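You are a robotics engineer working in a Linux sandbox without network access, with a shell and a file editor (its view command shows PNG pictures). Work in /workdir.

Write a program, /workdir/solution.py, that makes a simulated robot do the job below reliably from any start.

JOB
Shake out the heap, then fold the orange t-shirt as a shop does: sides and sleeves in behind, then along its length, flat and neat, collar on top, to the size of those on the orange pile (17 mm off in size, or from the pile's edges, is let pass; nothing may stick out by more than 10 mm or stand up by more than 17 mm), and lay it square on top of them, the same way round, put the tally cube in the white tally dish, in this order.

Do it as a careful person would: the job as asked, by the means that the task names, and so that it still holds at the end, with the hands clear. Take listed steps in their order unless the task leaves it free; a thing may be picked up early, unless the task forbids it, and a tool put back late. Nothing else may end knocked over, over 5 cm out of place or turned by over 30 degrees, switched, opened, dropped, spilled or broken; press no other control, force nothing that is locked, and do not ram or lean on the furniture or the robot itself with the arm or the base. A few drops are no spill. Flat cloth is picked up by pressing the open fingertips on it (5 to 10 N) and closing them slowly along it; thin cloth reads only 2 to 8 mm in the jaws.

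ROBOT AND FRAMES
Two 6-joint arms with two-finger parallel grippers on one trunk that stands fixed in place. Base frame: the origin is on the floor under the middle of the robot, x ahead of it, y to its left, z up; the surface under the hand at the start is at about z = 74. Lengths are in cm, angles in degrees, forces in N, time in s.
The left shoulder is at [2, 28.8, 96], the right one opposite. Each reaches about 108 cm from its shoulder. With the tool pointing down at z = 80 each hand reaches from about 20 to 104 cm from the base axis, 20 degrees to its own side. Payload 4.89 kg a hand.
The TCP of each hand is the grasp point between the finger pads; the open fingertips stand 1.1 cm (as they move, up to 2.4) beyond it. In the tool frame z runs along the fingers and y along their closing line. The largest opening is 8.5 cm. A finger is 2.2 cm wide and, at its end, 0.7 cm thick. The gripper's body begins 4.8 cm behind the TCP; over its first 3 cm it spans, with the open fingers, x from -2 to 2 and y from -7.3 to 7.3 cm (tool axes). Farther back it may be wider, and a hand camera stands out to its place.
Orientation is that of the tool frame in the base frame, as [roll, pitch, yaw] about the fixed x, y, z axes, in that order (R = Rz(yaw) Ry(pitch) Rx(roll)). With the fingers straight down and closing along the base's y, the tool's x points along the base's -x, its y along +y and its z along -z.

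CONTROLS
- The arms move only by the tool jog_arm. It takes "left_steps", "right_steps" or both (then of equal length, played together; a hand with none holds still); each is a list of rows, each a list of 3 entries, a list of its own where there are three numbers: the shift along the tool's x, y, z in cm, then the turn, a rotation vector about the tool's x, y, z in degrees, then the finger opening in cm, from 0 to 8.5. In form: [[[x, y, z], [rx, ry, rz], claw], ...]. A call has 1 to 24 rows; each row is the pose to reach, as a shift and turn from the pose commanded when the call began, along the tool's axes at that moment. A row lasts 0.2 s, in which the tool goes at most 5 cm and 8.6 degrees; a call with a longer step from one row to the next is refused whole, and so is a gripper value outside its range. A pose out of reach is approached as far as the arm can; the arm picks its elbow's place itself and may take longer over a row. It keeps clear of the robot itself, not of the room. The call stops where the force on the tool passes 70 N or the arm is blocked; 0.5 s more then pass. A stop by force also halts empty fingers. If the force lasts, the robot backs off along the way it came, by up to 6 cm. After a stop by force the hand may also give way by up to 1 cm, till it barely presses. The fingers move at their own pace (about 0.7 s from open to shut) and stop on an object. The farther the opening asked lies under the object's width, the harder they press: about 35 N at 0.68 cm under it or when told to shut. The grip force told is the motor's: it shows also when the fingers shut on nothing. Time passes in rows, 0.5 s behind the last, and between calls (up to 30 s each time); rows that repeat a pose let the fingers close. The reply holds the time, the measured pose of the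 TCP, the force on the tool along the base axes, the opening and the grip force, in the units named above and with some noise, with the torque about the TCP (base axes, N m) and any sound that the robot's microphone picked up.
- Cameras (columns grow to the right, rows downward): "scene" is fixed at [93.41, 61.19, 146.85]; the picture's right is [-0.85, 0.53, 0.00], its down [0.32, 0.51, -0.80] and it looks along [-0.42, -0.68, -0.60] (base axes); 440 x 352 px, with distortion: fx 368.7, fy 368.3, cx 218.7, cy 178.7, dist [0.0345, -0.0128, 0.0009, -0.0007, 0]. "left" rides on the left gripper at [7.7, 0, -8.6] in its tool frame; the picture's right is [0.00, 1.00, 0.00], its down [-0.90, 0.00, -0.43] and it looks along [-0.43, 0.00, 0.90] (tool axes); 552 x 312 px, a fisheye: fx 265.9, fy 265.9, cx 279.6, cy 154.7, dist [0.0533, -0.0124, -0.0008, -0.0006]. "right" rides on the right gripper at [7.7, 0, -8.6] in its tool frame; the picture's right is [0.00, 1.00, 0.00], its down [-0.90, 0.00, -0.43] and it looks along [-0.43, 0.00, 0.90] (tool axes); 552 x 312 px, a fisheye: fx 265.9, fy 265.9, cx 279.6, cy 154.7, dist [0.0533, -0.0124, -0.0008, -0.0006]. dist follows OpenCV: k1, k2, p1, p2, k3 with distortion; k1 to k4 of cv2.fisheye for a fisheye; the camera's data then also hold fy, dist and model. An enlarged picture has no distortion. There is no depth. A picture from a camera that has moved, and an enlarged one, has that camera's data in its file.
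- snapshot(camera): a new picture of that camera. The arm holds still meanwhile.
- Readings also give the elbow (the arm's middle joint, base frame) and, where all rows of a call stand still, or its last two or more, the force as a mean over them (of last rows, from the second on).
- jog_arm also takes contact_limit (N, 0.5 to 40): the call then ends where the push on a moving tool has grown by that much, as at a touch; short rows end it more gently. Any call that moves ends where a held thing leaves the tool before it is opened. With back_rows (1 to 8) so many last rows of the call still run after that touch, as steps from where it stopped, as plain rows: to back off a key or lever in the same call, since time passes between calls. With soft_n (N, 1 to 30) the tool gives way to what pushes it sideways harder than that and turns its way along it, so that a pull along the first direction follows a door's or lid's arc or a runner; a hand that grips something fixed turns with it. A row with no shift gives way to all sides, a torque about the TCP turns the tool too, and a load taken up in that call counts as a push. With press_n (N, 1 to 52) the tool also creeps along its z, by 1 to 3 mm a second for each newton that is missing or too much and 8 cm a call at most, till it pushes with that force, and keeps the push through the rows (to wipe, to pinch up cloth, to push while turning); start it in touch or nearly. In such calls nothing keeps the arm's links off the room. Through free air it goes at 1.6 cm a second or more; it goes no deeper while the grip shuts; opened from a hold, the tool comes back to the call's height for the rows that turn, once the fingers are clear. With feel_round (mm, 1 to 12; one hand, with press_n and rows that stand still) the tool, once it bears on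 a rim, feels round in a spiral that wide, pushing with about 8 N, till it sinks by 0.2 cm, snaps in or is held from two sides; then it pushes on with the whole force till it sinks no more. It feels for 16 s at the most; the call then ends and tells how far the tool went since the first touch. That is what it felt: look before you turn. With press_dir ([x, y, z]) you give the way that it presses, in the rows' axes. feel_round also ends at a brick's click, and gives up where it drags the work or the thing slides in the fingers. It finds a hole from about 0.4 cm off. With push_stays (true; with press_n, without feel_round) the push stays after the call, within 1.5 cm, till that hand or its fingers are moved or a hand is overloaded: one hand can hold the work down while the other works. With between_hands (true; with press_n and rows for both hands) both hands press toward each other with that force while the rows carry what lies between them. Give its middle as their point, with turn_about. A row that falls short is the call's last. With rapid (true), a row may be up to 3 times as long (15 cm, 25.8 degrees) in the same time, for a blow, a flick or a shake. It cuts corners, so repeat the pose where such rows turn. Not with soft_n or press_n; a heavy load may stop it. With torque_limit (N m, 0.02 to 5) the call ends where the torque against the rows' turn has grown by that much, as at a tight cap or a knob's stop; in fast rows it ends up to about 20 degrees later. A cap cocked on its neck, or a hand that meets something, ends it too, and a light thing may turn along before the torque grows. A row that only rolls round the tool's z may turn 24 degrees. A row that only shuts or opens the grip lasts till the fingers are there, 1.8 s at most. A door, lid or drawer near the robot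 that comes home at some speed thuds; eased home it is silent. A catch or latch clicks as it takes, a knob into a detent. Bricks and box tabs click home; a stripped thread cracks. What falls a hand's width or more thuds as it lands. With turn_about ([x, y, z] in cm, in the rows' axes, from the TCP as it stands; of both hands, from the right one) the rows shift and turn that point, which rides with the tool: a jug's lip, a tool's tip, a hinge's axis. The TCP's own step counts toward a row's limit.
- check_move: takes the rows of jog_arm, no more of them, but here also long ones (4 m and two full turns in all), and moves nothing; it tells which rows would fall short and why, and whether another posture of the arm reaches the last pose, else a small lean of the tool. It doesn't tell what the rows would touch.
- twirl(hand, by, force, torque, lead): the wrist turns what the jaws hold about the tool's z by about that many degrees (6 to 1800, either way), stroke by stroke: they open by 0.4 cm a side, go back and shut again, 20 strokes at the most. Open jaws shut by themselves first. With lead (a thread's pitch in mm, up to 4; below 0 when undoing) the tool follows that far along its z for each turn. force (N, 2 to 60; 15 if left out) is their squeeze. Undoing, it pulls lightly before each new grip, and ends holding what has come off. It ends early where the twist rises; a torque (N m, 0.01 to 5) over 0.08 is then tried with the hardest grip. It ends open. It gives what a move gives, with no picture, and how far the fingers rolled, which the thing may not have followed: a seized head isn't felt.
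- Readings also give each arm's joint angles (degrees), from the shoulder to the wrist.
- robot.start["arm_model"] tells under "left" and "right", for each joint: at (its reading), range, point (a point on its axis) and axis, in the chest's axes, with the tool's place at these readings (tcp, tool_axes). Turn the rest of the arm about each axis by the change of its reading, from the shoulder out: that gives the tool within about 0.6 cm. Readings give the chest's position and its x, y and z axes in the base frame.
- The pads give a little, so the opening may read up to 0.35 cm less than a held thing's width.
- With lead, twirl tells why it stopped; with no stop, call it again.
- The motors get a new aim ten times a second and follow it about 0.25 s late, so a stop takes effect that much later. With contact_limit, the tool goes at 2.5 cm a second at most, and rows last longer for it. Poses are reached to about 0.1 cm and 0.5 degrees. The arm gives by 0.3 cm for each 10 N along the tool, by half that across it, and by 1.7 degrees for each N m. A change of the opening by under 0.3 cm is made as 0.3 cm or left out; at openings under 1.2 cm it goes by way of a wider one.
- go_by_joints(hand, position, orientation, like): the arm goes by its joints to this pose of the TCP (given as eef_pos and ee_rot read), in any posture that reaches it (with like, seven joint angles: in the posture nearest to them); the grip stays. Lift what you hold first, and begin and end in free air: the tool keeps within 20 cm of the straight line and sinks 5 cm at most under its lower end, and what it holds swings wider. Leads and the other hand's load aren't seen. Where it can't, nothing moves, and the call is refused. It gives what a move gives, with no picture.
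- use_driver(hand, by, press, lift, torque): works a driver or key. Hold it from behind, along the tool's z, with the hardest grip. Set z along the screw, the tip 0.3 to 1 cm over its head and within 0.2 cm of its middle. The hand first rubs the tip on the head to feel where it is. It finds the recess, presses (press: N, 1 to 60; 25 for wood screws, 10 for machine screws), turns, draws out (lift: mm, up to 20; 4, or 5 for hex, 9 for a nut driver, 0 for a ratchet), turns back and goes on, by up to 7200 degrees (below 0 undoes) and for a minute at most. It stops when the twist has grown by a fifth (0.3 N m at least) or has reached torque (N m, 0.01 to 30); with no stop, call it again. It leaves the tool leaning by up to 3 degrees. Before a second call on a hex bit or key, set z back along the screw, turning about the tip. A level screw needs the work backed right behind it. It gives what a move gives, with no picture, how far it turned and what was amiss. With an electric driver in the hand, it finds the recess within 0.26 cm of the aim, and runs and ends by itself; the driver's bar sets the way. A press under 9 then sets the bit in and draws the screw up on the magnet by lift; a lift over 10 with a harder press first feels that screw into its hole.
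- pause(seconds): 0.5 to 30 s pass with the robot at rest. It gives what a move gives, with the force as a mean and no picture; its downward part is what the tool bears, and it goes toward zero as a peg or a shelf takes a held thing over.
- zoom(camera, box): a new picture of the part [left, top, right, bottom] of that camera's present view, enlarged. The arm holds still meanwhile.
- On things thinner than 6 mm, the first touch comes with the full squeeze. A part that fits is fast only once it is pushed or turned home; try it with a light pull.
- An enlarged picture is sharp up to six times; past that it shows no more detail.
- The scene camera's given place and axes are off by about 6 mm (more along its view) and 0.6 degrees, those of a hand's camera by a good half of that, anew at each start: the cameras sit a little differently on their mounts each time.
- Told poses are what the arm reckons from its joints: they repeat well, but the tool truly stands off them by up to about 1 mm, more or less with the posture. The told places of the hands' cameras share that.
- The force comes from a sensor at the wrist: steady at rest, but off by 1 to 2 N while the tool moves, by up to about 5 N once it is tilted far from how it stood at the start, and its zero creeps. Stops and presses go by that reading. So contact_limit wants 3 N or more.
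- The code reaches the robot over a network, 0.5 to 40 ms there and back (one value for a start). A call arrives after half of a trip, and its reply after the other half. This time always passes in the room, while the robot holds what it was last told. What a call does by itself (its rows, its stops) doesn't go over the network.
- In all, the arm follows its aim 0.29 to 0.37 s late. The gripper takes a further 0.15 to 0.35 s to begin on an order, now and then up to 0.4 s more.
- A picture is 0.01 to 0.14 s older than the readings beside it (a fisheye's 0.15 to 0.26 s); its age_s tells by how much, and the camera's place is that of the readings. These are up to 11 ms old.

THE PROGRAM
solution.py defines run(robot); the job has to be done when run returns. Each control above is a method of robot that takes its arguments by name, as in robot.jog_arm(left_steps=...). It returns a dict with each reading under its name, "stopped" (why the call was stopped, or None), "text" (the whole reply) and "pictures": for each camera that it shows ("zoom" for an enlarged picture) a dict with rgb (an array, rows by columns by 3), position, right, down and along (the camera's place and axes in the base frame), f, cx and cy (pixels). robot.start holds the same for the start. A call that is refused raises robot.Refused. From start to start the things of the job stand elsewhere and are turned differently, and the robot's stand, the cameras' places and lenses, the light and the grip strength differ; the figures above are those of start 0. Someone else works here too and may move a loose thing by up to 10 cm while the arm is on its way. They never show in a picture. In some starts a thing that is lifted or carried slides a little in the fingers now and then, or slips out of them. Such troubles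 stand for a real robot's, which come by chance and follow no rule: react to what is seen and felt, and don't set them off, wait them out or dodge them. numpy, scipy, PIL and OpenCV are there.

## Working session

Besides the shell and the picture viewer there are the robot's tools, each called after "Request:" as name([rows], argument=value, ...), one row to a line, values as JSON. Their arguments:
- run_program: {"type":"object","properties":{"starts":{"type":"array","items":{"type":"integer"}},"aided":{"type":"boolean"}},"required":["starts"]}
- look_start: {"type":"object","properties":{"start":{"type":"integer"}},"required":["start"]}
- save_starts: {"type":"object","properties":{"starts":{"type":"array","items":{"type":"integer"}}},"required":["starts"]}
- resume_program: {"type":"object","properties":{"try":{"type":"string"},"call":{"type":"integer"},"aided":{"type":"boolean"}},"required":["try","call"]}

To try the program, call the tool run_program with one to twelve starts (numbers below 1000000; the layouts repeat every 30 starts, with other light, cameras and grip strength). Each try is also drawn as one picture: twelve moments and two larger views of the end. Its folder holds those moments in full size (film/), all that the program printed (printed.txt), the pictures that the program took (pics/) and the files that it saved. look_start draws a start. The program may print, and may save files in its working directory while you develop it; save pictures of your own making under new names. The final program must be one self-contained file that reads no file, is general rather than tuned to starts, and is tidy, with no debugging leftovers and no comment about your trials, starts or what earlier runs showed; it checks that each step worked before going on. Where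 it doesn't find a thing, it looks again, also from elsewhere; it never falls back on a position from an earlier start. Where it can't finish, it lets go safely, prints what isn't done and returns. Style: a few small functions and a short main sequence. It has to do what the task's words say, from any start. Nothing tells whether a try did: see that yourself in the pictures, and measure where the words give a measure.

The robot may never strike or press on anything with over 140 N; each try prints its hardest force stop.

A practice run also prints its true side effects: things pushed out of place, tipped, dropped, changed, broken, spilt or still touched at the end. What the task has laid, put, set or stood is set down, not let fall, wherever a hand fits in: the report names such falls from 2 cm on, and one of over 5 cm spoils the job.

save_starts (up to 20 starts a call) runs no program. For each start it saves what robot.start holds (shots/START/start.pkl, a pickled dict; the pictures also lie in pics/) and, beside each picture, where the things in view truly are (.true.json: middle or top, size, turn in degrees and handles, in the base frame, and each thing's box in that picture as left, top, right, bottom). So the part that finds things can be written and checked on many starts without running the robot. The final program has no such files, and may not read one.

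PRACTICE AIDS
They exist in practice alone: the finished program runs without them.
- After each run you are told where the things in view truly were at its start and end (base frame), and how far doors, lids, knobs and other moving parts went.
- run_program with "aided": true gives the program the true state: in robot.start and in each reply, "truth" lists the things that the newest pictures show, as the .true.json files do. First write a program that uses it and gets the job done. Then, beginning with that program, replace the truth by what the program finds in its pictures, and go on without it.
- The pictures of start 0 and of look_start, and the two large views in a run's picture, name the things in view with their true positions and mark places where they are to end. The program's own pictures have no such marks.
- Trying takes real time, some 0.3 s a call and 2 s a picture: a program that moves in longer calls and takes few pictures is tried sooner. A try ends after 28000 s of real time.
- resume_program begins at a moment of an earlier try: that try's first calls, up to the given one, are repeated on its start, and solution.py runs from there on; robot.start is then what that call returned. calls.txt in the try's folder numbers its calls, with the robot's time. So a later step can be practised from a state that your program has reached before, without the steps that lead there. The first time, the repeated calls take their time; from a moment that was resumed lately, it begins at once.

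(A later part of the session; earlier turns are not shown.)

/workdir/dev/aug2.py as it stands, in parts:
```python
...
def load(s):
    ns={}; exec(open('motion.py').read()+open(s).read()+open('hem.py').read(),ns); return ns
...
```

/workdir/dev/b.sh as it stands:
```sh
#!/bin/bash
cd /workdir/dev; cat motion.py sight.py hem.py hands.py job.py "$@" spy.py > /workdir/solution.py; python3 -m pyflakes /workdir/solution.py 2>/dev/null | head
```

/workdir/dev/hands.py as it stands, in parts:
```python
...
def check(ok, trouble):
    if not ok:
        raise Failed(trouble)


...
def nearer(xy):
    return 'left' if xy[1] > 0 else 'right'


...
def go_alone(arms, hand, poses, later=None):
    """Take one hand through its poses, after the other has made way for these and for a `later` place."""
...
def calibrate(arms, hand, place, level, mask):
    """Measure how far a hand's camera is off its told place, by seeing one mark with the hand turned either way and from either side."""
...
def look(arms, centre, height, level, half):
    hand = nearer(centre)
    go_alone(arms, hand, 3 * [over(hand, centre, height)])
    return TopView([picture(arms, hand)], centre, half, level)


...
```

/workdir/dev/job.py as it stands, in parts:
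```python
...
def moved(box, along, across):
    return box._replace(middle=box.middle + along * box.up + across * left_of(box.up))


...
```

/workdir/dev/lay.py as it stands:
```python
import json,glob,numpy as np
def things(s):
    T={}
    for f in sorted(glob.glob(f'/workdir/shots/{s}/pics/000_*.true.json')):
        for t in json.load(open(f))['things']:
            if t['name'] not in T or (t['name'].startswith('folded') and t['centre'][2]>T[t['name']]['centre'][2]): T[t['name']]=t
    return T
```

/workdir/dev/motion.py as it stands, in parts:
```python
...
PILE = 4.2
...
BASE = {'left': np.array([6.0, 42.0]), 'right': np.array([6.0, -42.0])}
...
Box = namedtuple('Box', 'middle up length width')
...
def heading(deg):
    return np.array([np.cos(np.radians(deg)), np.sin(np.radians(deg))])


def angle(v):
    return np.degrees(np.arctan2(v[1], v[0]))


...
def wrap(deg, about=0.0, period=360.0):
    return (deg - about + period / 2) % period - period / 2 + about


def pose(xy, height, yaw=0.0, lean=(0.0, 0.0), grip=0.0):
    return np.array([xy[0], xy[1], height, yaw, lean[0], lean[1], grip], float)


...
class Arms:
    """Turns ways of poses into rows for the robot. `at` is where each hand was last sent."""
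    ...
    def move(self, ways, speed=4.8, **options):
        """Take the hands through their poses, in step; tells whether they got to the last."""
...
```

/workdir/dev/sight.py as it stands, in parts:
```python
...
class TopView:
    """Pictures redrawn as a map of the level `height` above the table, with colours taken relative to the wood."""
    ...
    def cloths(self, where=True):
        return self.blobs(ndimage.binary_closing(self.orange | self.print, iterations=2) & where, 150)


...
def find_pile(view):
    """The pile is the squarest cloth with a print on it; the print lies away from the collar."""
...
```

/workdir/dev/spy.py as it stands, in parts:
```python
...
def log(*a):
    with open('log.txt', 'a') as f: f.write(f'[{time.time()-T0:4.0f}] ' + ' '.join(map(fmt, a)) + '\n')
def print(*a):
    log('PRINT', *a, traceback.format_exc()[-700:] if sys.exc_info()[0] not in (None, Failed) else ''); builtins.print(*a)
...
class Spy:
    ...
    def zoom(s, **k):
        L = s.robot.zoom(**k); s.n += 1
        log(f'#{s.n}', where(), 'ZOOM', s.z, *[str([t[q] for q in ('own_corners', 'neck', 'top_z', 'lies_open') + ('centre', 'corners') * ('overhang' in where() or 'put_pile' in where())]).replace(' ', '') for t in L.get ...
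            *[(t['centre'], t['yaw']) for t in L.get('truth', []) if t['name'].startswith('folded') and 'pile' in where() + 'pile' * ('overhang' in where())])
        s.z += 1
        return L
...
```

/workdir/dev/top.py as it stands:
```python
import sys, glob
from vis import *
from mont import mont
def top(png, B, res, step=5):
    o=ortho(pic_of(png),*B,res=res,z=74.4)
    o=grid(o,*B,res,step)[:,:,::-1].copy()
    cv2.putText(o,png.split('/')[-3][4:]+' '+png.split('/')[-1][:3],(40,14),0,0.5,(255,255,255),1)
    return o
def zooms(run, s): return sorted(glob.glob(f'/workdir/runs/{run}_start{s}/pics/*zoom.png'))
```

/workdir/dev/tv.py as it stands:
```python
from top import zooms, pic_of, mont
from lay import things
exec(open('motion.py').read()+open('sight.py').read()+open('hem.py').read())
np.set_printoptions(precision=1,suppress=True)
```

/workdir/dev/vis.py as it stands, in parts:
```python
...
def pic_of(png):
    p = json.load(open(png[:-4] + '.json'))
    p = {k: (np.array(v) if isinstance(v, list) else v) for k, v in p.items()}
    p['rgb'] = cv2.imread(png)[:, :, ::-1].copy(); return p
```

```bash
cd /workdir/runs; cut -c1-260 045_start2011/log.txt; ls 045_start2011/pics; cd ../dev; cat > mm.py <<'EOF'
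import cv2,sys,numpy as np,glob
ims=[cv2.imread(f) for f in sys.argv[1:]]
h=max(i.shape[0] for i in ims); ims=[cv2.resize(i,(int(i.shape[1]*500/i.shape[0]),500)) for i in ims]
cv2.imwrite('/workdir/m.png',np.hstack(ims))
EOF
python3 mm.py ../runs/045_start2011/pics/*zoom.png
```

```text
[  67] #1  t 235.7 l [78.8, 10.9, 6.6, -90.0, -0.1, -14.8] F[0.5, 0.0, -0.2] w0.32 r [78.8, -3.6, 6.5, 90.1, -0.3, 15.0] F[-0.4, 0.9, -1.7] w0.68 
[  67] 23.2 22.5
[  69] #2 shots ZOOM 0 [[[64.8,6.5,74.7],[66.3,-0.4,75.5],[72.9,-3.5,75.3],[72.6,-0.4,75.4]],[63.0,2.9,74.2],83.3,0.22]
[  89] #3  t 237.0 l [82.2, 10.8, 0.9, -89.9, -6.2, -14.9] F[-2.2, 1.3, 7.9] w0.32 r [82.3, -3.6, 0.9, 90.1, -6.6, 15.3] F[-2.8, 0.5, 8.5] w0.72 
[ 104] #4 let_go t 238.5 l [82.3, 10.8, 0.9, -89.9, -6.2, -14.9] F[1.1, 0.4, 1.6] w3.0 r [82.3, -3.6, 0.7, 90.2, -6.5, 15.0] F[-0.2, 1.0, 0.6] w3.0 
[ 114] #5 let_go t 239.8 l [86.3, 14.4, 7.8, -89.9, -6.2, -14.9] F[0.5, 0.2, 0.1] w3.04 r [86.4, -7.1, 7.5, 90.2, -6.5, 15.0] F[-0.1, 1.0, -1.5] w3.0 
[ 121] #6 lift_by_fold/see_packet/see_shirt t 245.2 l [76.1, 6.2, 35.6, -0.0, -0.2, 0.1] F[0.4, 0.4, -0.1] w8.53 r [55.0, -31.6, 24.6, 44.9, -0.3, 0.0] F[0.2, 0.2, -0.1] w4.0 
[ 122] #7 lift_by_fold/see_packet/see_shirt t 246.1 l [76.1, 6.2, 35.5, -0.1, -0.3, 0.1] F[0.4, 0.4, 0.2] w8.53 r [55.0, -31.7, 25.0, 44.9, -0.3, 0.0] F[-0.4, -0.2, -0.3] w4.0 
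[ 124] #8 lift_by_fold/see_packet/see_shirt ZOOM 1 [[[64.6,6.9,74.7],[66.0,-0.5,75.6],[72.6,-3.5,75.2],[72.3,-0.4,75.4]],[62.7,2.9,74.2],77.8,0.28]
[ 124]   = fit_box [73.45, 2.64] [1.0, 0.03] 22.82 18.42
[ 129] #9 lift_by_fold/pinch t 249.6 l [83.3, 10.1, 2.6, -88.8, -5.6, -15.0] F[0.1, 0.5, 0.6] w4.52 r [83.6, -4.3, 3.0, 91.6, -6.5, 14.9] F[-0.4, 1.5, -0.9] w4.52 
[ 137] #10 lift_by_fold/pinch t 250.7 l [83.3, 10.1, 0.6, -88.7, -5.8, -15.1] F[-0.3, -0.2, 10.7] w4.64 r [83.6, -4.3, 0.5, 91.6, -6.4, 14.9] F[-0.4, 1.1, -0.1] w4.52 
[ 176] #11 lift_by_fold/pinch t 254.0 l [81.3, 10.1, 1.0, -88.4, -5.5, -15.1] F[-3.0, 2.3, 14.6] w0.76 r [81.7, -4.4, 0.6, 91.6, -6.2, 15.1] F[1.2, 1.0, 3.7] w0.68 
[ 190] #12 lift_by_fold t 255.2 l [78.2, 10.1, 6.6, -88.7, 0.3, -14.8] F[0.5, 0.0, -0.2] w0.6 r [78.7, -4.6, 7.0, 91.7, -0.8, 15.2] F[-0.8, 0.9, -1.8] w0.68 
[ 207] #13 lift_by_fold/carry t 257.2 l [66.3, 9.8, 27.5, -88.7, 0.2, -14.7] F[0.3, -0.5, -0.4] w0.52 r [66.7, -5.0, 27.9, 91.7, -0.8, 15.1] F[-0.2, 1.5, -1.7] w0.68 
[ 233] #14 carry t 260.1 l [85.7, -20.6, 28.7, -104.2, 20.4, -33.4] F[-0.4, -0.7, -1.1] w0.48 r [82.4, -34.7, 29.1, 75.9, 3.6, 14.4] F[-0.6, 0.5, -1.3] w0.68 
[ 269] #15 carry t 263.4 l [66.7, -15.5, 6.1, -104.3, 1.5, -16.0] F[1.6, -0.7, 2.3] w0.48 r [62.9, -29.7, 6.2, 75.6, 8.4, 13.6] F[-0.2, 0.5, -0.8] w0.68 
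[ 287] #16 let_go t 264.9 l [66.7, -15.5, 6.2, -104.3, 1.5, -16.0] F[0.2, 0.1, -0.1] w2.96 r [62.9, -29.7, 6.4, 75.6, 8.4, 13.6] F[-0.5, 0.3, -1.4] w2.96 
[ 300] #17 let_go t 266.1 l [63.7, -11.2, 13.2, -104.3, 1.6, -16.0] F[0.0, 0.4, 0.2] w2.96 r [58.1, -32.2, 13.3, 75.6, 8.5, 13.6] F[-0.8, 0.1, -1.7] w2.96 
[ 305] #18 pat t 271.2 l [55.1, 10.7, 24.9, -45.0, 0.1, 0.1] F[0.4, 0.2, -0.5] w3.96 r [75.0, -27.3, 8.3, -13.1, -0.0, 0.3] F[-0.2, 0.0, 0.5] w8.53 
[ 315] #19 pat t 273.1 r [74.9, -27.3, 8.3, -13.0, 0.1, 0.3] F[0.1, -0.3, -0.5] w8.53 
[ 324] #20 pat t 275.3 r [76.1, -22.8, 8.3, -13.0, 0.1, 0.3] F[-0.3, -0.2, -0.6] w8.53 
[ 335] #21 pat t 277.8 r [71.1, -26.4, 8.3, -13.0, 0.2, 0.3] F[0.0, -0.3, -0.7] w8.53 
[ 347] #22 pat t 280.0 r [72.1, -21.9, 8.3, -13.0, 0.1, 0.3] F[0.0, -0.1, -0.6] w8.53 
[ 358] #23 pat t 282.5 r [67.2, -25.5, 8.3, -13.0, 0.1, 0.3] F[0.0, -0.3, -0.6] w8.53 
[ 368] #24 pat t 284.8 r [68.3, -21.0, 8.3, -13.0, 0.1, 0.3] F[-0.6, -0.2, -0.9] w8.53 
[ 380] #25 pat t 287.0 r [64.0, -24.8, 8.3, -13.0, 0.1, 0.3] F[-0.2, -0.2, -0.3] w8.53 
[ 390] #26 pat t 289.3 r [65.0, -20.3, 8.3, -13.0, 0.2, 0.3] F[-0.3, 0.0, -1.0] w8.53 
[ 391] #27 pat t 290.3 r [65.0, -20.4, 16.3, -13.0, 0.2, 0.3] F[-0.6, -0.2, -0.5] w8.53 
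[ 394] #28 overhang t 293.2 l [45.1, 17.6, 24.9, -45.0, -0.1, -0.1] F[0.6, 0.2, -0.3] w3.96 r [81.2, -24.7, 32.1, -0.3, 0.1, 0.4] F[0.0, -0.3, -0.2] w8.53 
[ 396] #29 overhang ZOOM 2 [[[78.8,-15.2,74.2],[75.3,-29.9,78.6],[75.1,-30.6,79.1],[79.3,-25.6,78.9]],[84.7,-27.4,78.3],81.7,0.32,[72.2,-23.3,79.3],[[59.9,-29.5,79.6],[82.6,-34.9,79.3],[84.9,-15.7,76.8],[64.3,-13.9,80.4]]] ([73.6, -24.7, 77.1] -103.0) ([74.5, 
[ 396]   = fit_box [73.25, -23.69] [0.98, -0.2] 24.92 19.77
[ 396]   = overhang 2.71
[ 396] 2.71
138_zoom.json
138_zoom.png
145_zoom.json
145_zoom.png
169_zoom.json
169_zoom.png
```

View /workdir/m.png

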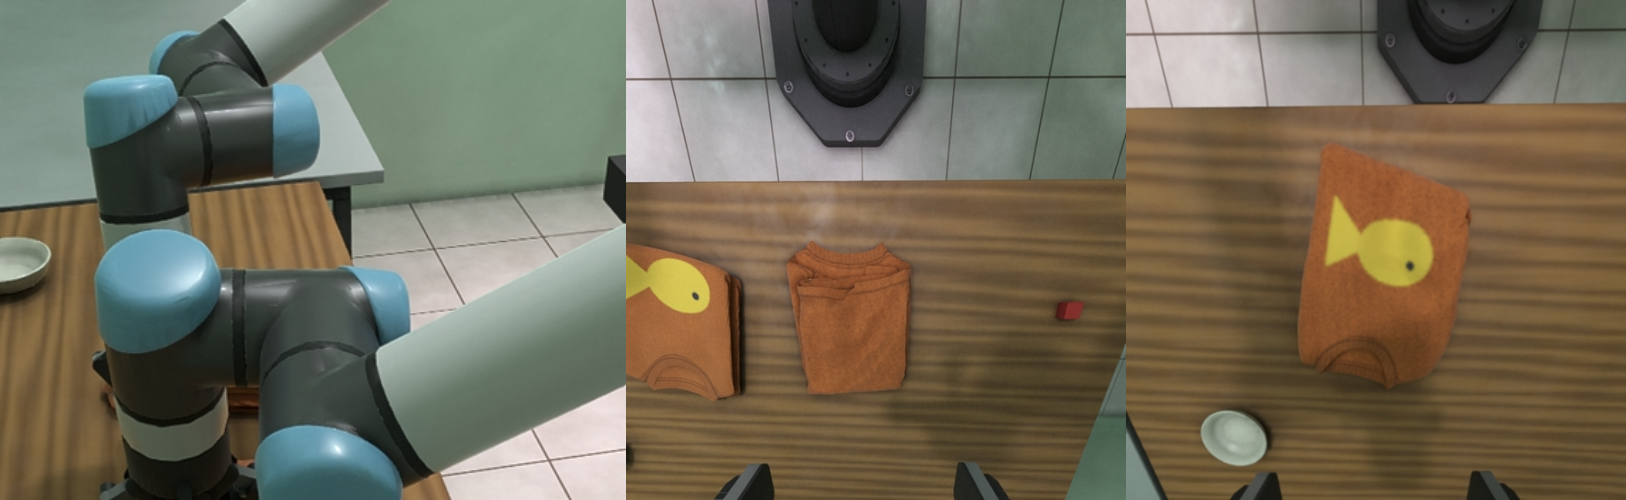

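```bash
cd /workdir/dev; cat fin.py; cat > hc.py <<'EOF'
# hem corners (true) relative to the packet before stacking and to the pile after
import glob,re,json,numpy as np,sys
def left_of(v): return np.array([-v[1],v[0]])
for d in sorted(sum([glob.glob(f'/workdir/runs/{r}_start*/log.txt') for r in sys.argv[1:]],[])):
    L=open(d).read().split('\n')
    try:
        i=max(k for k,l in enumerate(L) if 'stack/see_packet' in l and 'ZOOM' in l)
        j=min(k for k,l in enumerate(L) if 'overhang' in l and 'ZOOM' in l)
    except ValueError: continue
    def tr(l):
        m=re.search(r'ZOOM \d+ (\[\S+\])',l); return json.loads(m.group(1)) if m else None
    def box(k):
        l=next(x for x in L[k:] if 'fit_box' in x); v=[float(x) for x in re.findall(r'-?[\d.]+',l.split('fit_box')[1])]
        return np.array(v[:2]),np.array(v[2:4])/np.hypot(*v[2:4]),v[4],v[5]
    a,b=tr(L[i]),tr(L[j])
    if not a or not b: continue
    s=''
    for t,k in ((a,i),(b,j)):
        c,u,l,w=box(k); P=np.array(t[0]); n=(P[:,:2]-c)@left_of(u)
        o=np.argsort(-n[:2]); o2=2+np.argsort(-n[2:])
        s+=f' | w {w:.1f} hem in L {w/2-n[o[0]]:5.1f} z{P[o[0],2]:.1f} R {w/2+n[o[1]]:5.1f} z{P[o[1],2]:.1f} sl {n[o2[0]]:5.1f} {n[o2[1]]:5.1f}'
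    W=[re.findall(r' w([\d.]+)',l) for l in L if 'stack/carry' in l]
    print(d.split('/')[3],s,W[0] if W else '')
EOF
python3 hc.py 031 032 033 035 038
```

```text
import re,sys,numpy as np
np.set_printoptions(precision=1,suppress=True,linewidth=200)
run=sys.argv[1]; A=[]
for s in sys.argv[2:]:
    L=open(f'/workdir/runs/{run}_start{s}/log.txt').read().split('\n'); pk=[]; out=None
    for i,l in enumerate(L):
        if 'see_packet' in l and 'ZOOM' in l and 'fit_box' in L[i+1]: pk.append('x'.join('%.1f'%float(x) for x in L[i+1].split()[-2:]))
        if 'ZOOM' in l and re.search('overhang|inspect',l):
            T=sorted([(eval(a),float(b)) for a,b in re.findall(r'\((\[[^\]]*\]) (-?[\d.]+)\)',l)],key=lambda t:-t[0][2])
            m=re.search(r'ZOOM \d+ (\[\S*\])',l)
            if not T or not m: continue
            own,nk,top,op,ce,C=eval(m.group(1))
            c=np.array(T[0][0][:2]); a=np.radians(T[0][1]+90); R=np.array([[np.cos(a),np.sin(a)],[-np.sin(a),np.cos(a)]])
            C=(np.array(C)[:,:2]-c)@R.T; near,far=C[C[:,0]<0],C[C[:,0]>0]; lf,rt=C[C[:,1]>0],C[C[:,1]<0]
            near,far=near[np.argsort(-near[:,1])],far[np.argsort(-far[:,1])]
            v=np.r_[near.ravel(),far.ravel(),R@(np.array(nk[:2])-c),R@(np.array(ce[:2])-c),top]
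            out=f'near {near.ravel()} far {far.ravel()} nk {R@(np.array(nk[:2])-c)} mid {R@(np.array(ce[:2])-c)} top {top}'
    if out: A.append(v)
    print(s,*pk,out)
print(np.mean(A,0),np.std(A,0),sep='\n')
031_start1200  | w 18.2 hem in L   5.8 z74.6 R   6.1 z74.4 sl   2.3  -6.0 | w 18.8 hem in L   5.1 z78.6 R   3.9 z78.6 sl   2.1  -6.4 ['0.68', '0.65']
031_start1205  | w 17.0 hem in L   6.1 z75.0 R   5.1 z74.6 sl   3.0  -5.2 | w 17.9 hem in L   5.3 z78.3 R   3.8 z78.6 sl   2.3  -6.7 ['0.79', '0.61']
031_start1206  | w 17.6 hem in L   5.5 z74.6 R   6.3 z74.4 sl   3.9  -5.2 | w 17.7 hem in L   5.6 z78.9 R   4.2 z79.3 sl   3.3  -5.7 ['0.76', '0.6']
031_start1207  | w 17.3 hem in L   6.2 z74.7 R   5.6 z74.4 sl   5.2  -5.4 | w 17.9 hem in L   4.8 z78.6 R   5.2 z78.6 sl   4.8  -5.2 ['0.73', '0.59']
031_start1208  | w 17.7 hem in L   5.6 z75.4 R   5.7 z75.2 sl   2.0  -6.1 | w 18.5 hem in L   5.1 z78.7 R   4.7 z78.4 sl   2.3  -5.8 ['0.68', '0.59']
031_start1213  | w 17.4 hem in L   8.3 z74.4 R   4.1 z75.7 sl  -4.8  -5.1 | w 17.9 hem in L   6.2 z78.6 R   4.6 z79.3 sl  -4.0  -4.2 ['0.8', '0.71']
031_start1217  | w 17.6 hem in L   5.2 z75.4 R   5.7 z74.6 sl   5.1  -3.9 | w 18.4 hem in L   5.1 z79.7 R   3.9 z79.0 sl   4.8  -4.9 ['0.67', '0.51']
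031_start1218  | w 17.6 hem in L   6.7 z74.4 R   2.8 z75.1 sl   3.8  -6.6 | w 18.6 hem in L   5.5 z79.0 R   4.8 z79.6 sl   4.1  -6.5 ['0.72', '0.64']
031_start1220  | w 19.5 hem in L   8.2 z74.4 R   6.4 z76.0 sl  -0.7  -8.2 | w 19.5 hem in L   7.9 z78.7 R   5.2 z78.6 sl  -2.2  -8.6 ['0.67', '0.7']
031_start1226  | w 18.7 hem in L   5.2 z75.5 R   5.1 z75.0 sl   3.2  -6.1 | w 18.7 hem in L   2.8 z78.7 R   4.3 z78.6 sl   3.5  -6.0 ['0.67', '0.72']
031_start1228  | w 17.6 hem in L   6.8 z74.4 R   6.1 z74.8 sl   3.4  -6.5 | w 18.7 hem in L   4.9 z78.7 R   5.1 z78.6 sl   4.2  -6.3 ['0.65', '0.68']
031_start1229  | w 17.4 hem in L   7.9 z74.5 R   5.7 z74.5 sl   2.6  -7.7 | w 18.5 hem in L   4.8 z78.6 R   4.8 z79.3 sl   3.6  -7.5 ['0.52', '0.64']
032_start1236  | w 17.5 hem in L   6.2 z74.6 R   4.5 z74.7 sl   2.6  -6.5 | w 18.2 hem in L   4.6 z79.0 R   3.3 z79.7 sl   2.9  -6.6 ['0.81', '0.56']
032_start1237  | w 17.5 hem in L   6.3 z74.6 R   5.9 z74.5 sl   3.1  -5.0 | w 17.6 hem in L   4.5 z78.5 R   4.2 z78.6 sl   3.2  -5.7 ['0.68', '0.65']
032_start1238  | w 17.1 hem in L   6.7 z74.4 R   4.3 z74.6 sl   1.6  -6.7 | w 18.1 hem in L   5.8 z78.7 R   3.1 z79.9 sl   1.8  -7.7 ['0.67', '0.64']
032_start1243  | w 17.6 hem in L   6.5 z74.5 R   4.8 z74.9 sl   2.7  -7.3 | w 17.9 hem in L   5.6 z78.6 R   2.6 z78.6 sl   3.0  -7.5 ['0.7', '0.62']
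032_start1247  | w 18.1 hem in L   6.5 z75.1 R   5.9 z75.0 sl  -1.2  -6.7 | w 18.9 hem in L   6.0 z78.9 R   4.6 z78.7 sl  -1.0  -7.4 ['0.76', '0.72']
032_start1250  | w 17.9 hem in L   6.5 z74.4 R   5.3 z74.5 sl   4.1  -3.1 | w 18.0 hem in L   6.0 z79.3 R   4.5 z78.5 sl   3.9  -2.9 ['0.69', '0.71']
032_start1256  | w 18.6 hem in L   7.5 z74.5 R   4.2 z75.4 sl   2.8  -8.8 | w 18.5 hem in L   6.1 z79.1 R   4.5 z79.2 sl   2.6  -7.9 ['0.56', '0.75']
032_start1258  | w 17.0 hem in L   5.0 z74.7 R   5.5 z74.8 sl   1.8  -5.1 | w 18.3 hem in L   5.6 z78.7 R   3.7 z78.7 sl   2.0  -5.8 ['0.78', '0.59']
032_start1259  | w 17.2 hem in L   5.9 z74.4 R   5.5 z75.3 sl   0.6  -7.1 | w 17.6 hem in L   4.3 z78.6 R   5.9 z78.4 sl   0.4  -7.3 ['0.72', '0.76']
032_start1273  | w 17.4 hem in L   7.1 z74.5 R   5.9 z74.4 sl   3.9  -6.1 | w 17.9 hem in L   5.4 z78.6 R   3.5 z78.7 sl   4.4  -6.1 ['0.72', '0.72']
033_start1260  | w 17.8 hem in L   5.4 z74.5 R   4.2 z75.8 sl   1.5  -6.7 | w 18.2 hem in L   4.6 z79.0 R   4.9 z78.7 sl   1.7  -6.4 ['0.68', '0.6']
033_start1261  | w 17.4 hem in L   4.3 z74.6 R   5.6 z74.5 sl   2.4  -6.0 | w 18.2 hem in L   3.8 z79.1 R   3.4 z78.8 sl   3.7  -6.0 ['0.8', '0.6']
033_start1262  | w 17.8 hem in L   6.7 z74.4 R   3.3 z75.5 sl   1.8  -3.9 | w 18.2 hem in L   5.2 z78.7 R   4.4 z78.5 sl   0.6  -4.7 ['0.7', '0.67']
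033_start1264  | w 17.7 hem in L   5.9 z74.7 R   5.3 z74.5 sl   2.1  -6.2 | w 18.0 hem in L   5.3 z78.7 R   3.8 z78.7 sl   2.6  -6.5 ['0.72', '0.67']
033_start1266  | w 18.2 hem in L   6.6 z74.4 R   5.9 z74.5 sl   2.4  -6.9 | w 19.1 hem in L   3.9 z78.6 R   4.4 z79.1 sl   2.6  -7.1 ['0.75', '0.57']
033_start1268  | w 17.4 hem in L   4.2 z75.6 R   5.4 z76.3 sl   4.1  -5.9 | w 18.3 hem in L   3.2 z78.4 R   5.1 z78.8 sl   4.3  -5.8 ['0.68', '0.68']
033_start1273  | w 17.4 hem in L   6.8 z74.5 R   5.7 z74.5 sl   4.0  -5.5 | w 17.6 hem in L   6.0 z78.9 R   3.3 z78.7 sl   3.9  -5.9 ['0.77', '0.65']
033_start1278  | w 17.9 hem in L   3.8 z74.8 R   2.4 z75.8 sl   2.9  -7.2 | w 18.3 hem in L   3.9 z79.1 R   4.1 z78.9 sl   2.6  -7.1 ['0.77', '0.65']
033_start1280  | w 17.8 hem in L   7.5 z74.4 R   6.4 z74.4 sl   1.8  -5.9 | w 19.3 hem in L   7.4 z79.3 R   3.0 z78.6 sl   1.8  -6.3 ['0.72', '0.61']
033_start1282  | w 17.5 hem in L   5.7 z74.6 R   5.9 z74.8 sl   4.3  -7.2 | w 18.5 hem in L   4.6 z78.6 R   5.6 z78.8 sl   4.2  -7.8 ['0.71', '0.63']
033_start1286  | w 18.1 hem in L   6.5 z74.4 R   5.5 z74.7 sl   1.3  -7.5 | w 18.6 hem in L   4.3 z78.8 R   5.1 z79.3 sl   1.7  -7.0 ['0.53', '0.65']
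033_start1287  | w 18.2 hem in L   6.5 z74.6 R   6.3 z74.4 sl   2.6  -6.6 | w 18.6 hem in L   6.3 z78.4 R   4.6 z78.7 sl   2.3  -6.8 ['0.73', '0.73']
035_start1291  | w 17.3 hem in L   4.4 z74.6 R   3.6 z74.6 sl   1.6  -6.7 | w 18.0 hem in L   4.8 z78.9 R   3.1 z79.1 sl   1.4  -7.1 ['0.6', '0.56']
035_start1293  | w 17.5 hem in L   5.7 z74.8 R   6.1 z74.3 sl   2.1  -6.0 | w 18.4 hem in L   4.9 z78.8 R   6.0 z78.6 sl   2.2  -6.1 ['0.67', '0.55']
035_start1294  | w 18.4 hem in L   5.2 z75.6 R   5.4 z74.9 sl   2.6  -7.8 | w 18.5 hem in L   3.3 z78.5 R   3.9 z78.5 sl   3.1  -7.8 ['0.5', '0.68']
035_start1295  | w 17.8 hem in L   4.9 z74.7 R   6.3 z74.5 sl   2.9  -6.6 | w 17.9 hem in L   3.7 z78.6 R   6.2 z78.6 sl   2.8  -5.3 ['0.78', '0.85']
035_start1299  | w 17.9 hem in L   4.5 z74.6 R   6.6 z74.4 sl   3.8  -5.8 | w 18.6 hem in L   4.4 z78.7 R   4.2 z78.6 sl   4.1  -5.6 ['0.67', '0.64']
035_start1303  | w 17.7 hem in L   5.2 z74.6 R   5.7 z74.4 sl   2.4  -5.1 | w 18.7 hem in L   4.1 z78.9 R   3.1 z79.0 sl   1.5  -6.1 ['0.69', '0.55']
035_start1305  | w 17.6 hem in L   6.8 z74.4 R   6.2 z74.7 sl   3.5  -5.4 | w 18.1 hem in L   5.4 z78.6 R   5.2 z79.2 sl   3.5  -6.6 ['0.67', '0.61']
035_start1310  | w 17.9 hem in L   5.8 z74.7 R   5.3 z74.6 sl   2.5  -8.0 | w 18.3 hem in L   4.4 z78.6 R   5.0 z79.3 sl   2.7  -8.5 ['0.64', '0.64']
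035_start1313  | w 17.6 hem in L   6.8 z74.4 R   4.6 z75.6 sl   2.2  -7.3 | w 18.6 hem in L   4.4 z79.2 R   6.2 z78.6 sl   3.3  -7.1 ['0.59', '0.67']
035_start1317  | w 17.8 hem in L   6.3 z74.4 R   6.0 z74.5 sl   2.0  -6.4 | w 18.2 hem in L   5.2 z78.5 R   5.3 z78.6 sl   1.8  -6.8 ['0.68', '0.64']
035_start1319  | w 17.6 hem in L   6.7 z74.5 R   6.1 z74.8 sl   2.6  -5.5 | w 18.1 hem in L   6.3 z78.6 R   6.3 z78.7 sl   2.4  -5.9 ['0.6', '0.52']
038_start1298  | w 17.1 hem in L   7.2 z74.4 R   6.0 z74.4 sl   3.6  -6.2 | w 17.8 hem in L   5.2 z78.6 R   3.9 z78.6 sl   3.6  -6.3 ['0.76', '0.59']
038_start1327  | w 17.7 hem in L   6.7 z74.4 R   5.8 z74.5 sl   4.0  -7.3 | w 18.1 hem in L   6.1 z78.5 R   5.5 z78.4 sl   3.9  -8.2 ['0.8', '0.68']
038_start1328  | w 17.2 hem in L   5.0 z74.5 R   6.7 z74.4 sl   2.0  -7.6 | w 17.8 hem in L   3.5 z79.0 R   4.6 z78.6 sl   2.1  -8.2 ['0.66', '0.62']
038_start1331  | w 18.0 hem in L   6.6 z74.4 R   5.5 z74.9 sl   3.1  -7.5 | w 18.1 hem in L   5.9 z78.6 R   3.8 z78.7 sl   3.3  -7.2 ['0.63', '0.67']
038_start1332  | w 18.2 hem in L   7.2 z74.4 R   6.4 z75.4 sl  -1.9  -8.8 | w 18.6 hem in L   6.0 z78.6 R   6.3 z79.0 sl  -1.2  -9.0 ['0.77', '0.73']
038_start1333  | w 16.8 hem in L   7.3 z74.8 R   6.2 z74.4 sl   1.1  -3.4 | w 18.5 hem in L   4.9 z78.4 R   3.7 z78.7 sl   1.4  -3.6 ['0.55', '0.59']
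038_start1334  | w 17.8 hem in L   5.9 z74.6 R   5.9 z74.5 sl   3.0  -5.7 | w 18.2 hem in L   5.2 z78.9 R   5.2 z78.3 sl   2.4  -7.0 ['0.69', '0.6']
038_start1336  | w 17.8 hem in L   5.9 z74.4 R   5.8 z74.9 sl   1.9  -6.3 | w 17.9 hem in L   4.7 z78.7 R   5.2 z79.2 sl   1.5  -6.7 ['0.76', '0.64']
038_start1341  | w 17.9 hem in L   4.8 z74.6 R   6.6 z74.4 sl   5.4  -5.8 | w 17.9 hem in L   4.5 z78.9 R   5.0 z78.4 sl   5.4  -5.5 ['0.84', '0.72']
038_start1358  | w 17.5 hem in L   6.7 z74.9 R   5.4 z74.8 sl   2.0  -4.1 | w 17.9 hem in L   5.9 z78.3 R   3.1 z78.8 sl   2.0  -4.2 ['0.85', '0.68']
038_start1388  | w 18.2 hem in L   2.9 z74.4 R   6.0 z74.4 sl   3.8  -5.6 | w 18.7 hem in L   3.8 z79.1 R   5.1 z79.5 sl   2.2  -6.1 ['0.82', '0.71']
```

```bash
cd /workdir/dev; cat seq.py; python3 seq.py 042_start2011 042_start2021 039_start1337 042_start2020
```

```text
# all views of the shirt on the table, as maps
exec(open('tv.py').read())
import glob,sys
rows=[]
for d in sys.argv[1:]:
    ims=[]
    for z in sorted(glob.glob(f'/workdir/runs/{d}/pics/*zoom.png'))[9:]:
        p=pic_of(z); c=np.array(p['position'][:2])
        if not 74+45<p['position'][2]<74+49: continue
        v=TopView([p],c,30,0.6); m=v.cloths()
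        m=[k for k in m if v.area(k&v.print)<30]
        if not m: continue
        c=v.middle(max(m,key=np.sum))
        res=0.17; g=np.arange(-27,27,res); U,N=np.meshgrid(-g,-g,indexing='ij')
        ray=np.dstack([c[0]+U,c[1]+N,np.full(U.shape,74.6)])-p['position']; s=p['f']/(ray@p['along'])
        im=cv2.remap(p['rgb'],np.float32(ray@p['right']*s+p['cx']),np.float32(ray@p['down']*s+p['cy']),cv2.INTER_LINEAR)[:,:,::-1]
        im=np.clip(im*(130/np.median(im[...,2].clip(1))*1.3),0,255).astype(np.uint8).copy()
        cv2.putText(im,d[-4:]+' '+z[-12:-9],(5,18),0,0.6,(255,255,255),2); ims.append(im)
    rows.append(np.hstack(([ims[0]*0]*6+ims)[-6:]))
cv2.imwrite('/workdir/m.png',np.vstack(rows))
```

View /workdir/m.png

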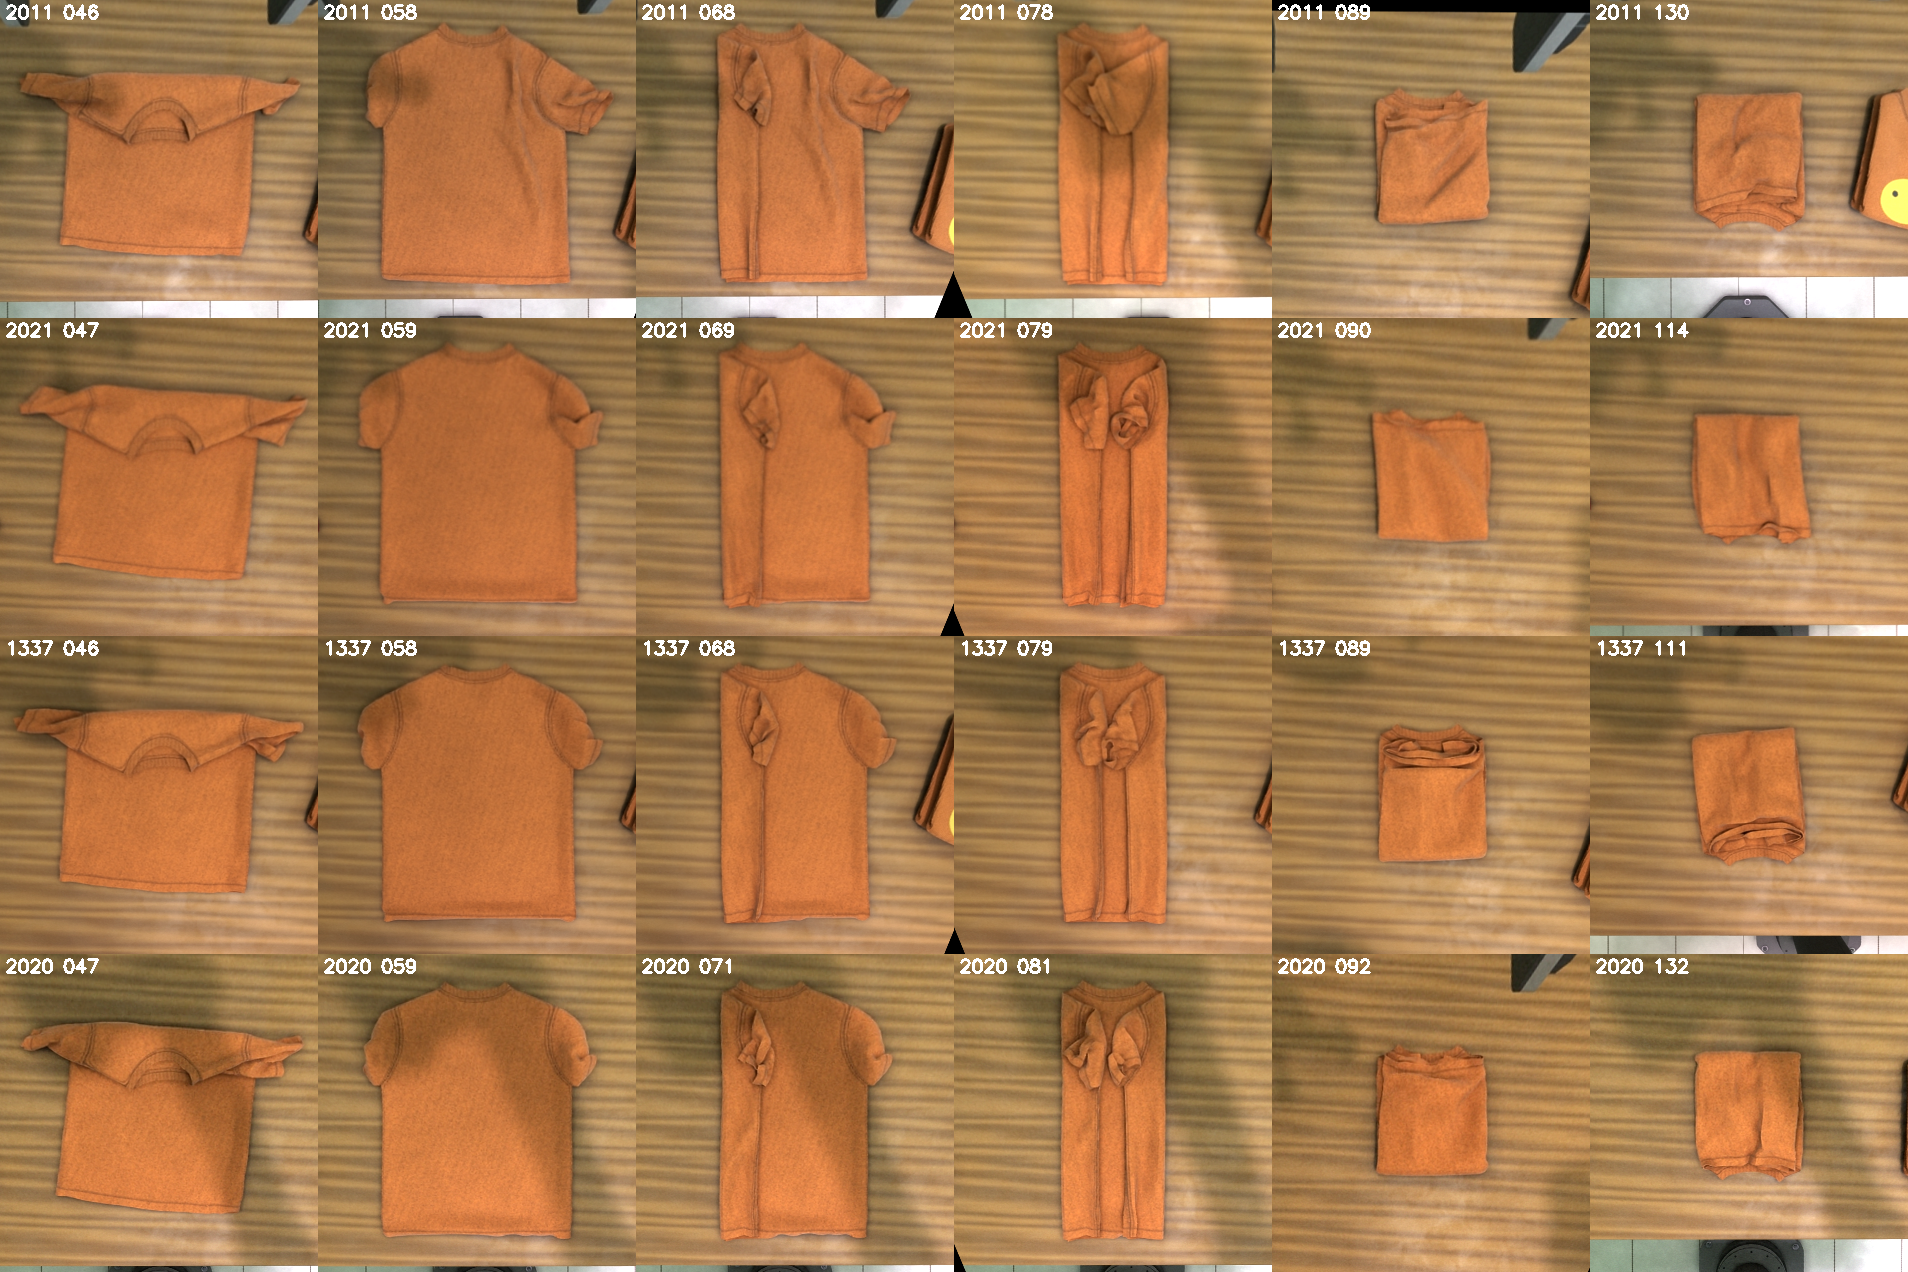

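```bash
cd /workdir/dev; python3 st.py 032 033 035 038 039 042 > st.txt; cat > tops.py <<'EOF'
import pickle,cv2,numpy as np,sys
D=[(d,R) for d,R in pickle.load(open('st.pkl','rb')) if 'top' in R]
D.sort(key=lambda x:-x[1]['top_out'])
print(len(D),[round(R['top_out'],2) for d,R in D])
ims=[]
for d,R in D[:12]:
    a,b=R['turned_im'].copy(),R['top_im'].copy(); cv2.putText(b,d[-13:]+' %.1f'%R['top_out'],(5,18),0,0.6,(255,255,255),2); ims.append(np.hstack([a,b]))
cv2.imwrite('/workdir/m.png',np.vstack([np.hstack(ims[i:i+3]) for i in range(0,12,3)]))
EOF
python3 tops.py
```

```text
66 [np.float64(1.25), np.float64(1.24), np.float64(1.23), np.float64(1.04), np.float64(0.89), np.float64(0.79), np.float64(0.78), np.float64(0.71), np.float64(0.71), np.float64(0.71), np.float64(0.68), np.float64(0.67), np.float64(0.65), np.float64(0.63), np.float64(0.61), np.float64(0.6), np.float64(0.6), np.float64(0.6), np.float64(0.58), np.float64(0.58), np.float64(0.58), np.float64(0.56), np.float64(0.56), np.float64(0.56), np.float64(0.56), np.float64(0.55), np.float64(0.54), np.float64(0.52), np.float64(0.51), np.float64(0.51), np.float64(0.51), np.float64(0.51), np.float64(0.48), np.float64(0.48), np.float64(0.47), np.float64(0.47), np.float64(0.46), np.float64(0.45), np.float64(0.44), np.float64(0.44), np.float64(0.44), np.float64(0.44), np.float64(0.44), np.float64(0.44), np.float64(0.43), np.float64(0.42), np.float64(0.42), np.float64(0.41), np.float64(0.41), np.float64(0.4), np.float64(0.39), np.float64(0.39), np.float64(0.39), np.float64(0.37), np.float64(0.37), np.float64(0.35), np.float64(0.33), np.float64(0.32), np.float64(0.31), np.float64(0.31), np.float64(0.3), np.float64(0.29), np.float64(0.28), np.float64(0.28), np.float64(0.27), np.float64(0.26)]
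```

View /workdir/m.png

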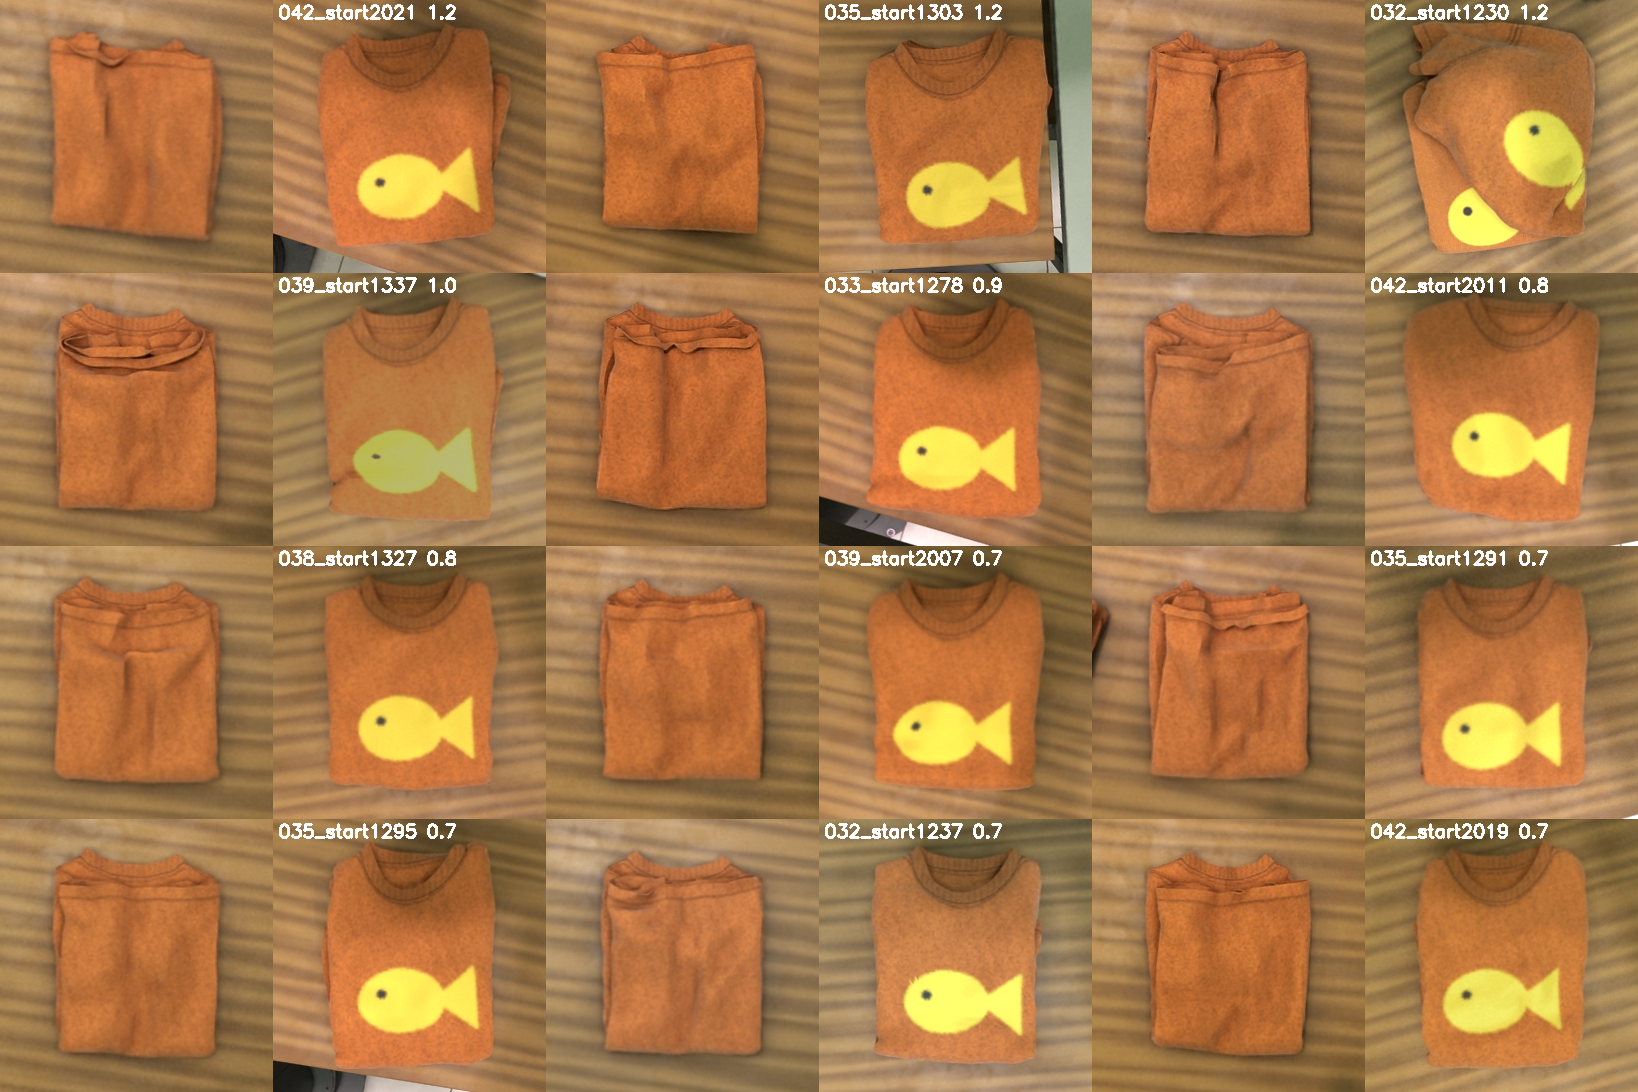

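```bash
cd /workdir/runs; sed -n '96,140p' 042_start2021/calls.txt | tr '\n' ';'; echo; ls 042_start2021/pics | grep png | tr '\n' ' '; cd ../dev; python3 - <<'EOF'
exec(open('tv.py').read())
import glob
for z in sorted(glob.glob('/workdir/runs/042_start2021/pics/*zoom.png'))[-12:]:
    p=pic_of(z); c=np.array(p['position'][:2]); b=find_pile(TopView([p],c,28,4.2))
    print(z[-12:],np.round(p['position'],1),b)
EOF
```

```text
96 206.6 s jog_arm;97 209.9 s jog_arm;98 211.3 s jog_arm;99 212.6 s jog_arm;100 218.1 s jog_arm;101 219.9 s jog_arm;102 222.2 s jog_arm;103 224.6 s jog_arm;104 226.9 s jog_arm;105 229.3 s jog_arm;106 231.6 s jog_arm;107 233.8 s jog_arm;108 236.1 s jog_arm;109 237.1 s jog_arm;110 239.7 s jog_arm;111 239.8 s zoom;112 242.7 s jog_arm;113 242.7 s zoom;114 248.1 s jog_arm;115 248.1 s zoom;116 250.2 s jog_arm;117 252.5 s jog_arm;118 254.6 s jog_arm;119 257.8 s jog_arm;120 260.5 s jog_arm;121 262.0 s jog_arm;122 263.2 s jog_arm;123 268.3 s jog_arm;124 268.3 s zoom;125 273.1 s jog_arm;126 273.1 s zoom;127 278.3 s jog_arm;128 280.6 s jog_arm;129 282.6 s jog_arm;130 288.1 s jog_arm;131 289.3 s jog_arm;132 291.8 s jog_arm;133 293.3 s jog_arm;134 294.5 s jog_arm;135 298.0 s jog_arm;136 298.0 s zoom;137 299.8 s jog_arm;138 299.8 s zoom;139 300.9 s jog_arm;
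000_left.png 000_right.png 000_scene.png 002_zoom.png 003_zoom.png 007_zoom.png 011_zoom.png 013_zoom.png 017_zoom.png 021_zoom.png 023_zoom.png 026_zoom.png 028_zoom.png 031_zoom.png 032_zoom.png 047_zoom.png 059_zoom.png 069_zoom.png 079_zoom.png 090_zoom.png 109_zoom.png 114_zoom.png 138_zoom.png 140_zoom.png 142_zoom.png 153_zoom.png 155_zoom.png 167_zoom.png 169_zoom.png 069_zoom.png [ 67.2   2.8 120.9] None
079_zoom.png [ 67.   -2.3 121. ] None
090_zoom.png [ 69.5   6.6 120.9] None
109_zoom.png [ 56.  -41.6 117. ] Box(middle=array([ 55.5, -41.8]), up=array([1. , 0.3]), length=np.float64(21.488532302413734), width=np.float64(17.5233068256304))
114_zoom.png [ 63.9   2.4 121.1] None
138_zoom.png [ 56.  -41.6 117. ] Box(middle=array([ 55.3, -41.6]), up=array([1. , 0.3]), length=np.float64(24.642237082051206), width=np.float64(20.018044884376074))
140_zoom.png [ 78.2 -63.3 104.9] None
142_zoom.png [ 59.3  30.3 100.9] None
153_zoom.png [ 78.  -62.3 104.9] None
155_zoom.png [ 55.8   2.3 101. ] None
167_zoom.png [ 77.9 -62.4 105. ] None
169_zoom.png [ 77.9 -62.3 101. ] None
```

```bash
cd /workdir/dev; cp hands.py hands_v7.py; cp job.py job_v7.py; cat > e12.py <<'EOF'

def tuck_in(arms, side, out):
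    """Push what shows past a side of the top shirt in under it, with the sides of the fingers."""
    hand = nearer(side)
    yaw = wrap(angle(out), angle(side - BASE[hand]), 180)
    poses = [pose(side + k * out, PILE + h, yaw, grip=3.0) for k, h in ((4, 10), (4, -0.4), (1.4, -0.4), (0.9, 0.3), (0.9, 0.3), (4, 1), (4, 10))]
    if go_alone(arms, hand, poses[:1]):
        arms.move({hand: poses[1:5]}, speed=1.5)
        arms.robot.zoom(camera=hand, box=[180, 150, 380, 300])
        arms.move({hand: poses[5:]}, speed=1.5)

def square_up(arms, pile):
    for tucks_left in (2, 1, 0):
        view = look(arms, pile.middle, 32, PILE + 1.5, 28)
        top = find_pile(view)
        check(top is not None and top.up @ pile.up > 0.9, 'the shirt does not lie front up on the pile')
        outline = view.outline(max(view.cloths(), key=np.sum))
        u, n = np.array([top.up, left_of(top.up)]) @ (outline - top.middle).T
        far = abs(n).argmax()
        log('out', u[far], n[far], top.width / 2)
        if abs(n[far]) < top.width / 2 + 0.6 or not tucks_left:
            return
        tuck_in(arms, moved(top, u[far] - 1, np.sign(n[far]) * top.width / 2).middle, np.sign(n[far]) * left_of(top.up))

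def run(robot):
    arms = Arms(robot)
    t = max((t for t in robot.zoom(camera='scene', box=[0, 0, 440, 352])['truth'] if t['name'].startswith('folded')), key=lambda t: t['centre'][2])
    pile = Box(np.array(t['centre'][:2]), heading(t['yaw'] + 90), 21.5, 17.5)
    calibrate(arms, 'right', moved(pile, -6, 0).middle, PILE + 1.5, lambda view: view.print)
    square_up(arms, pile)
EOF
./b.sh e12.py
```

```text
(no output)
```

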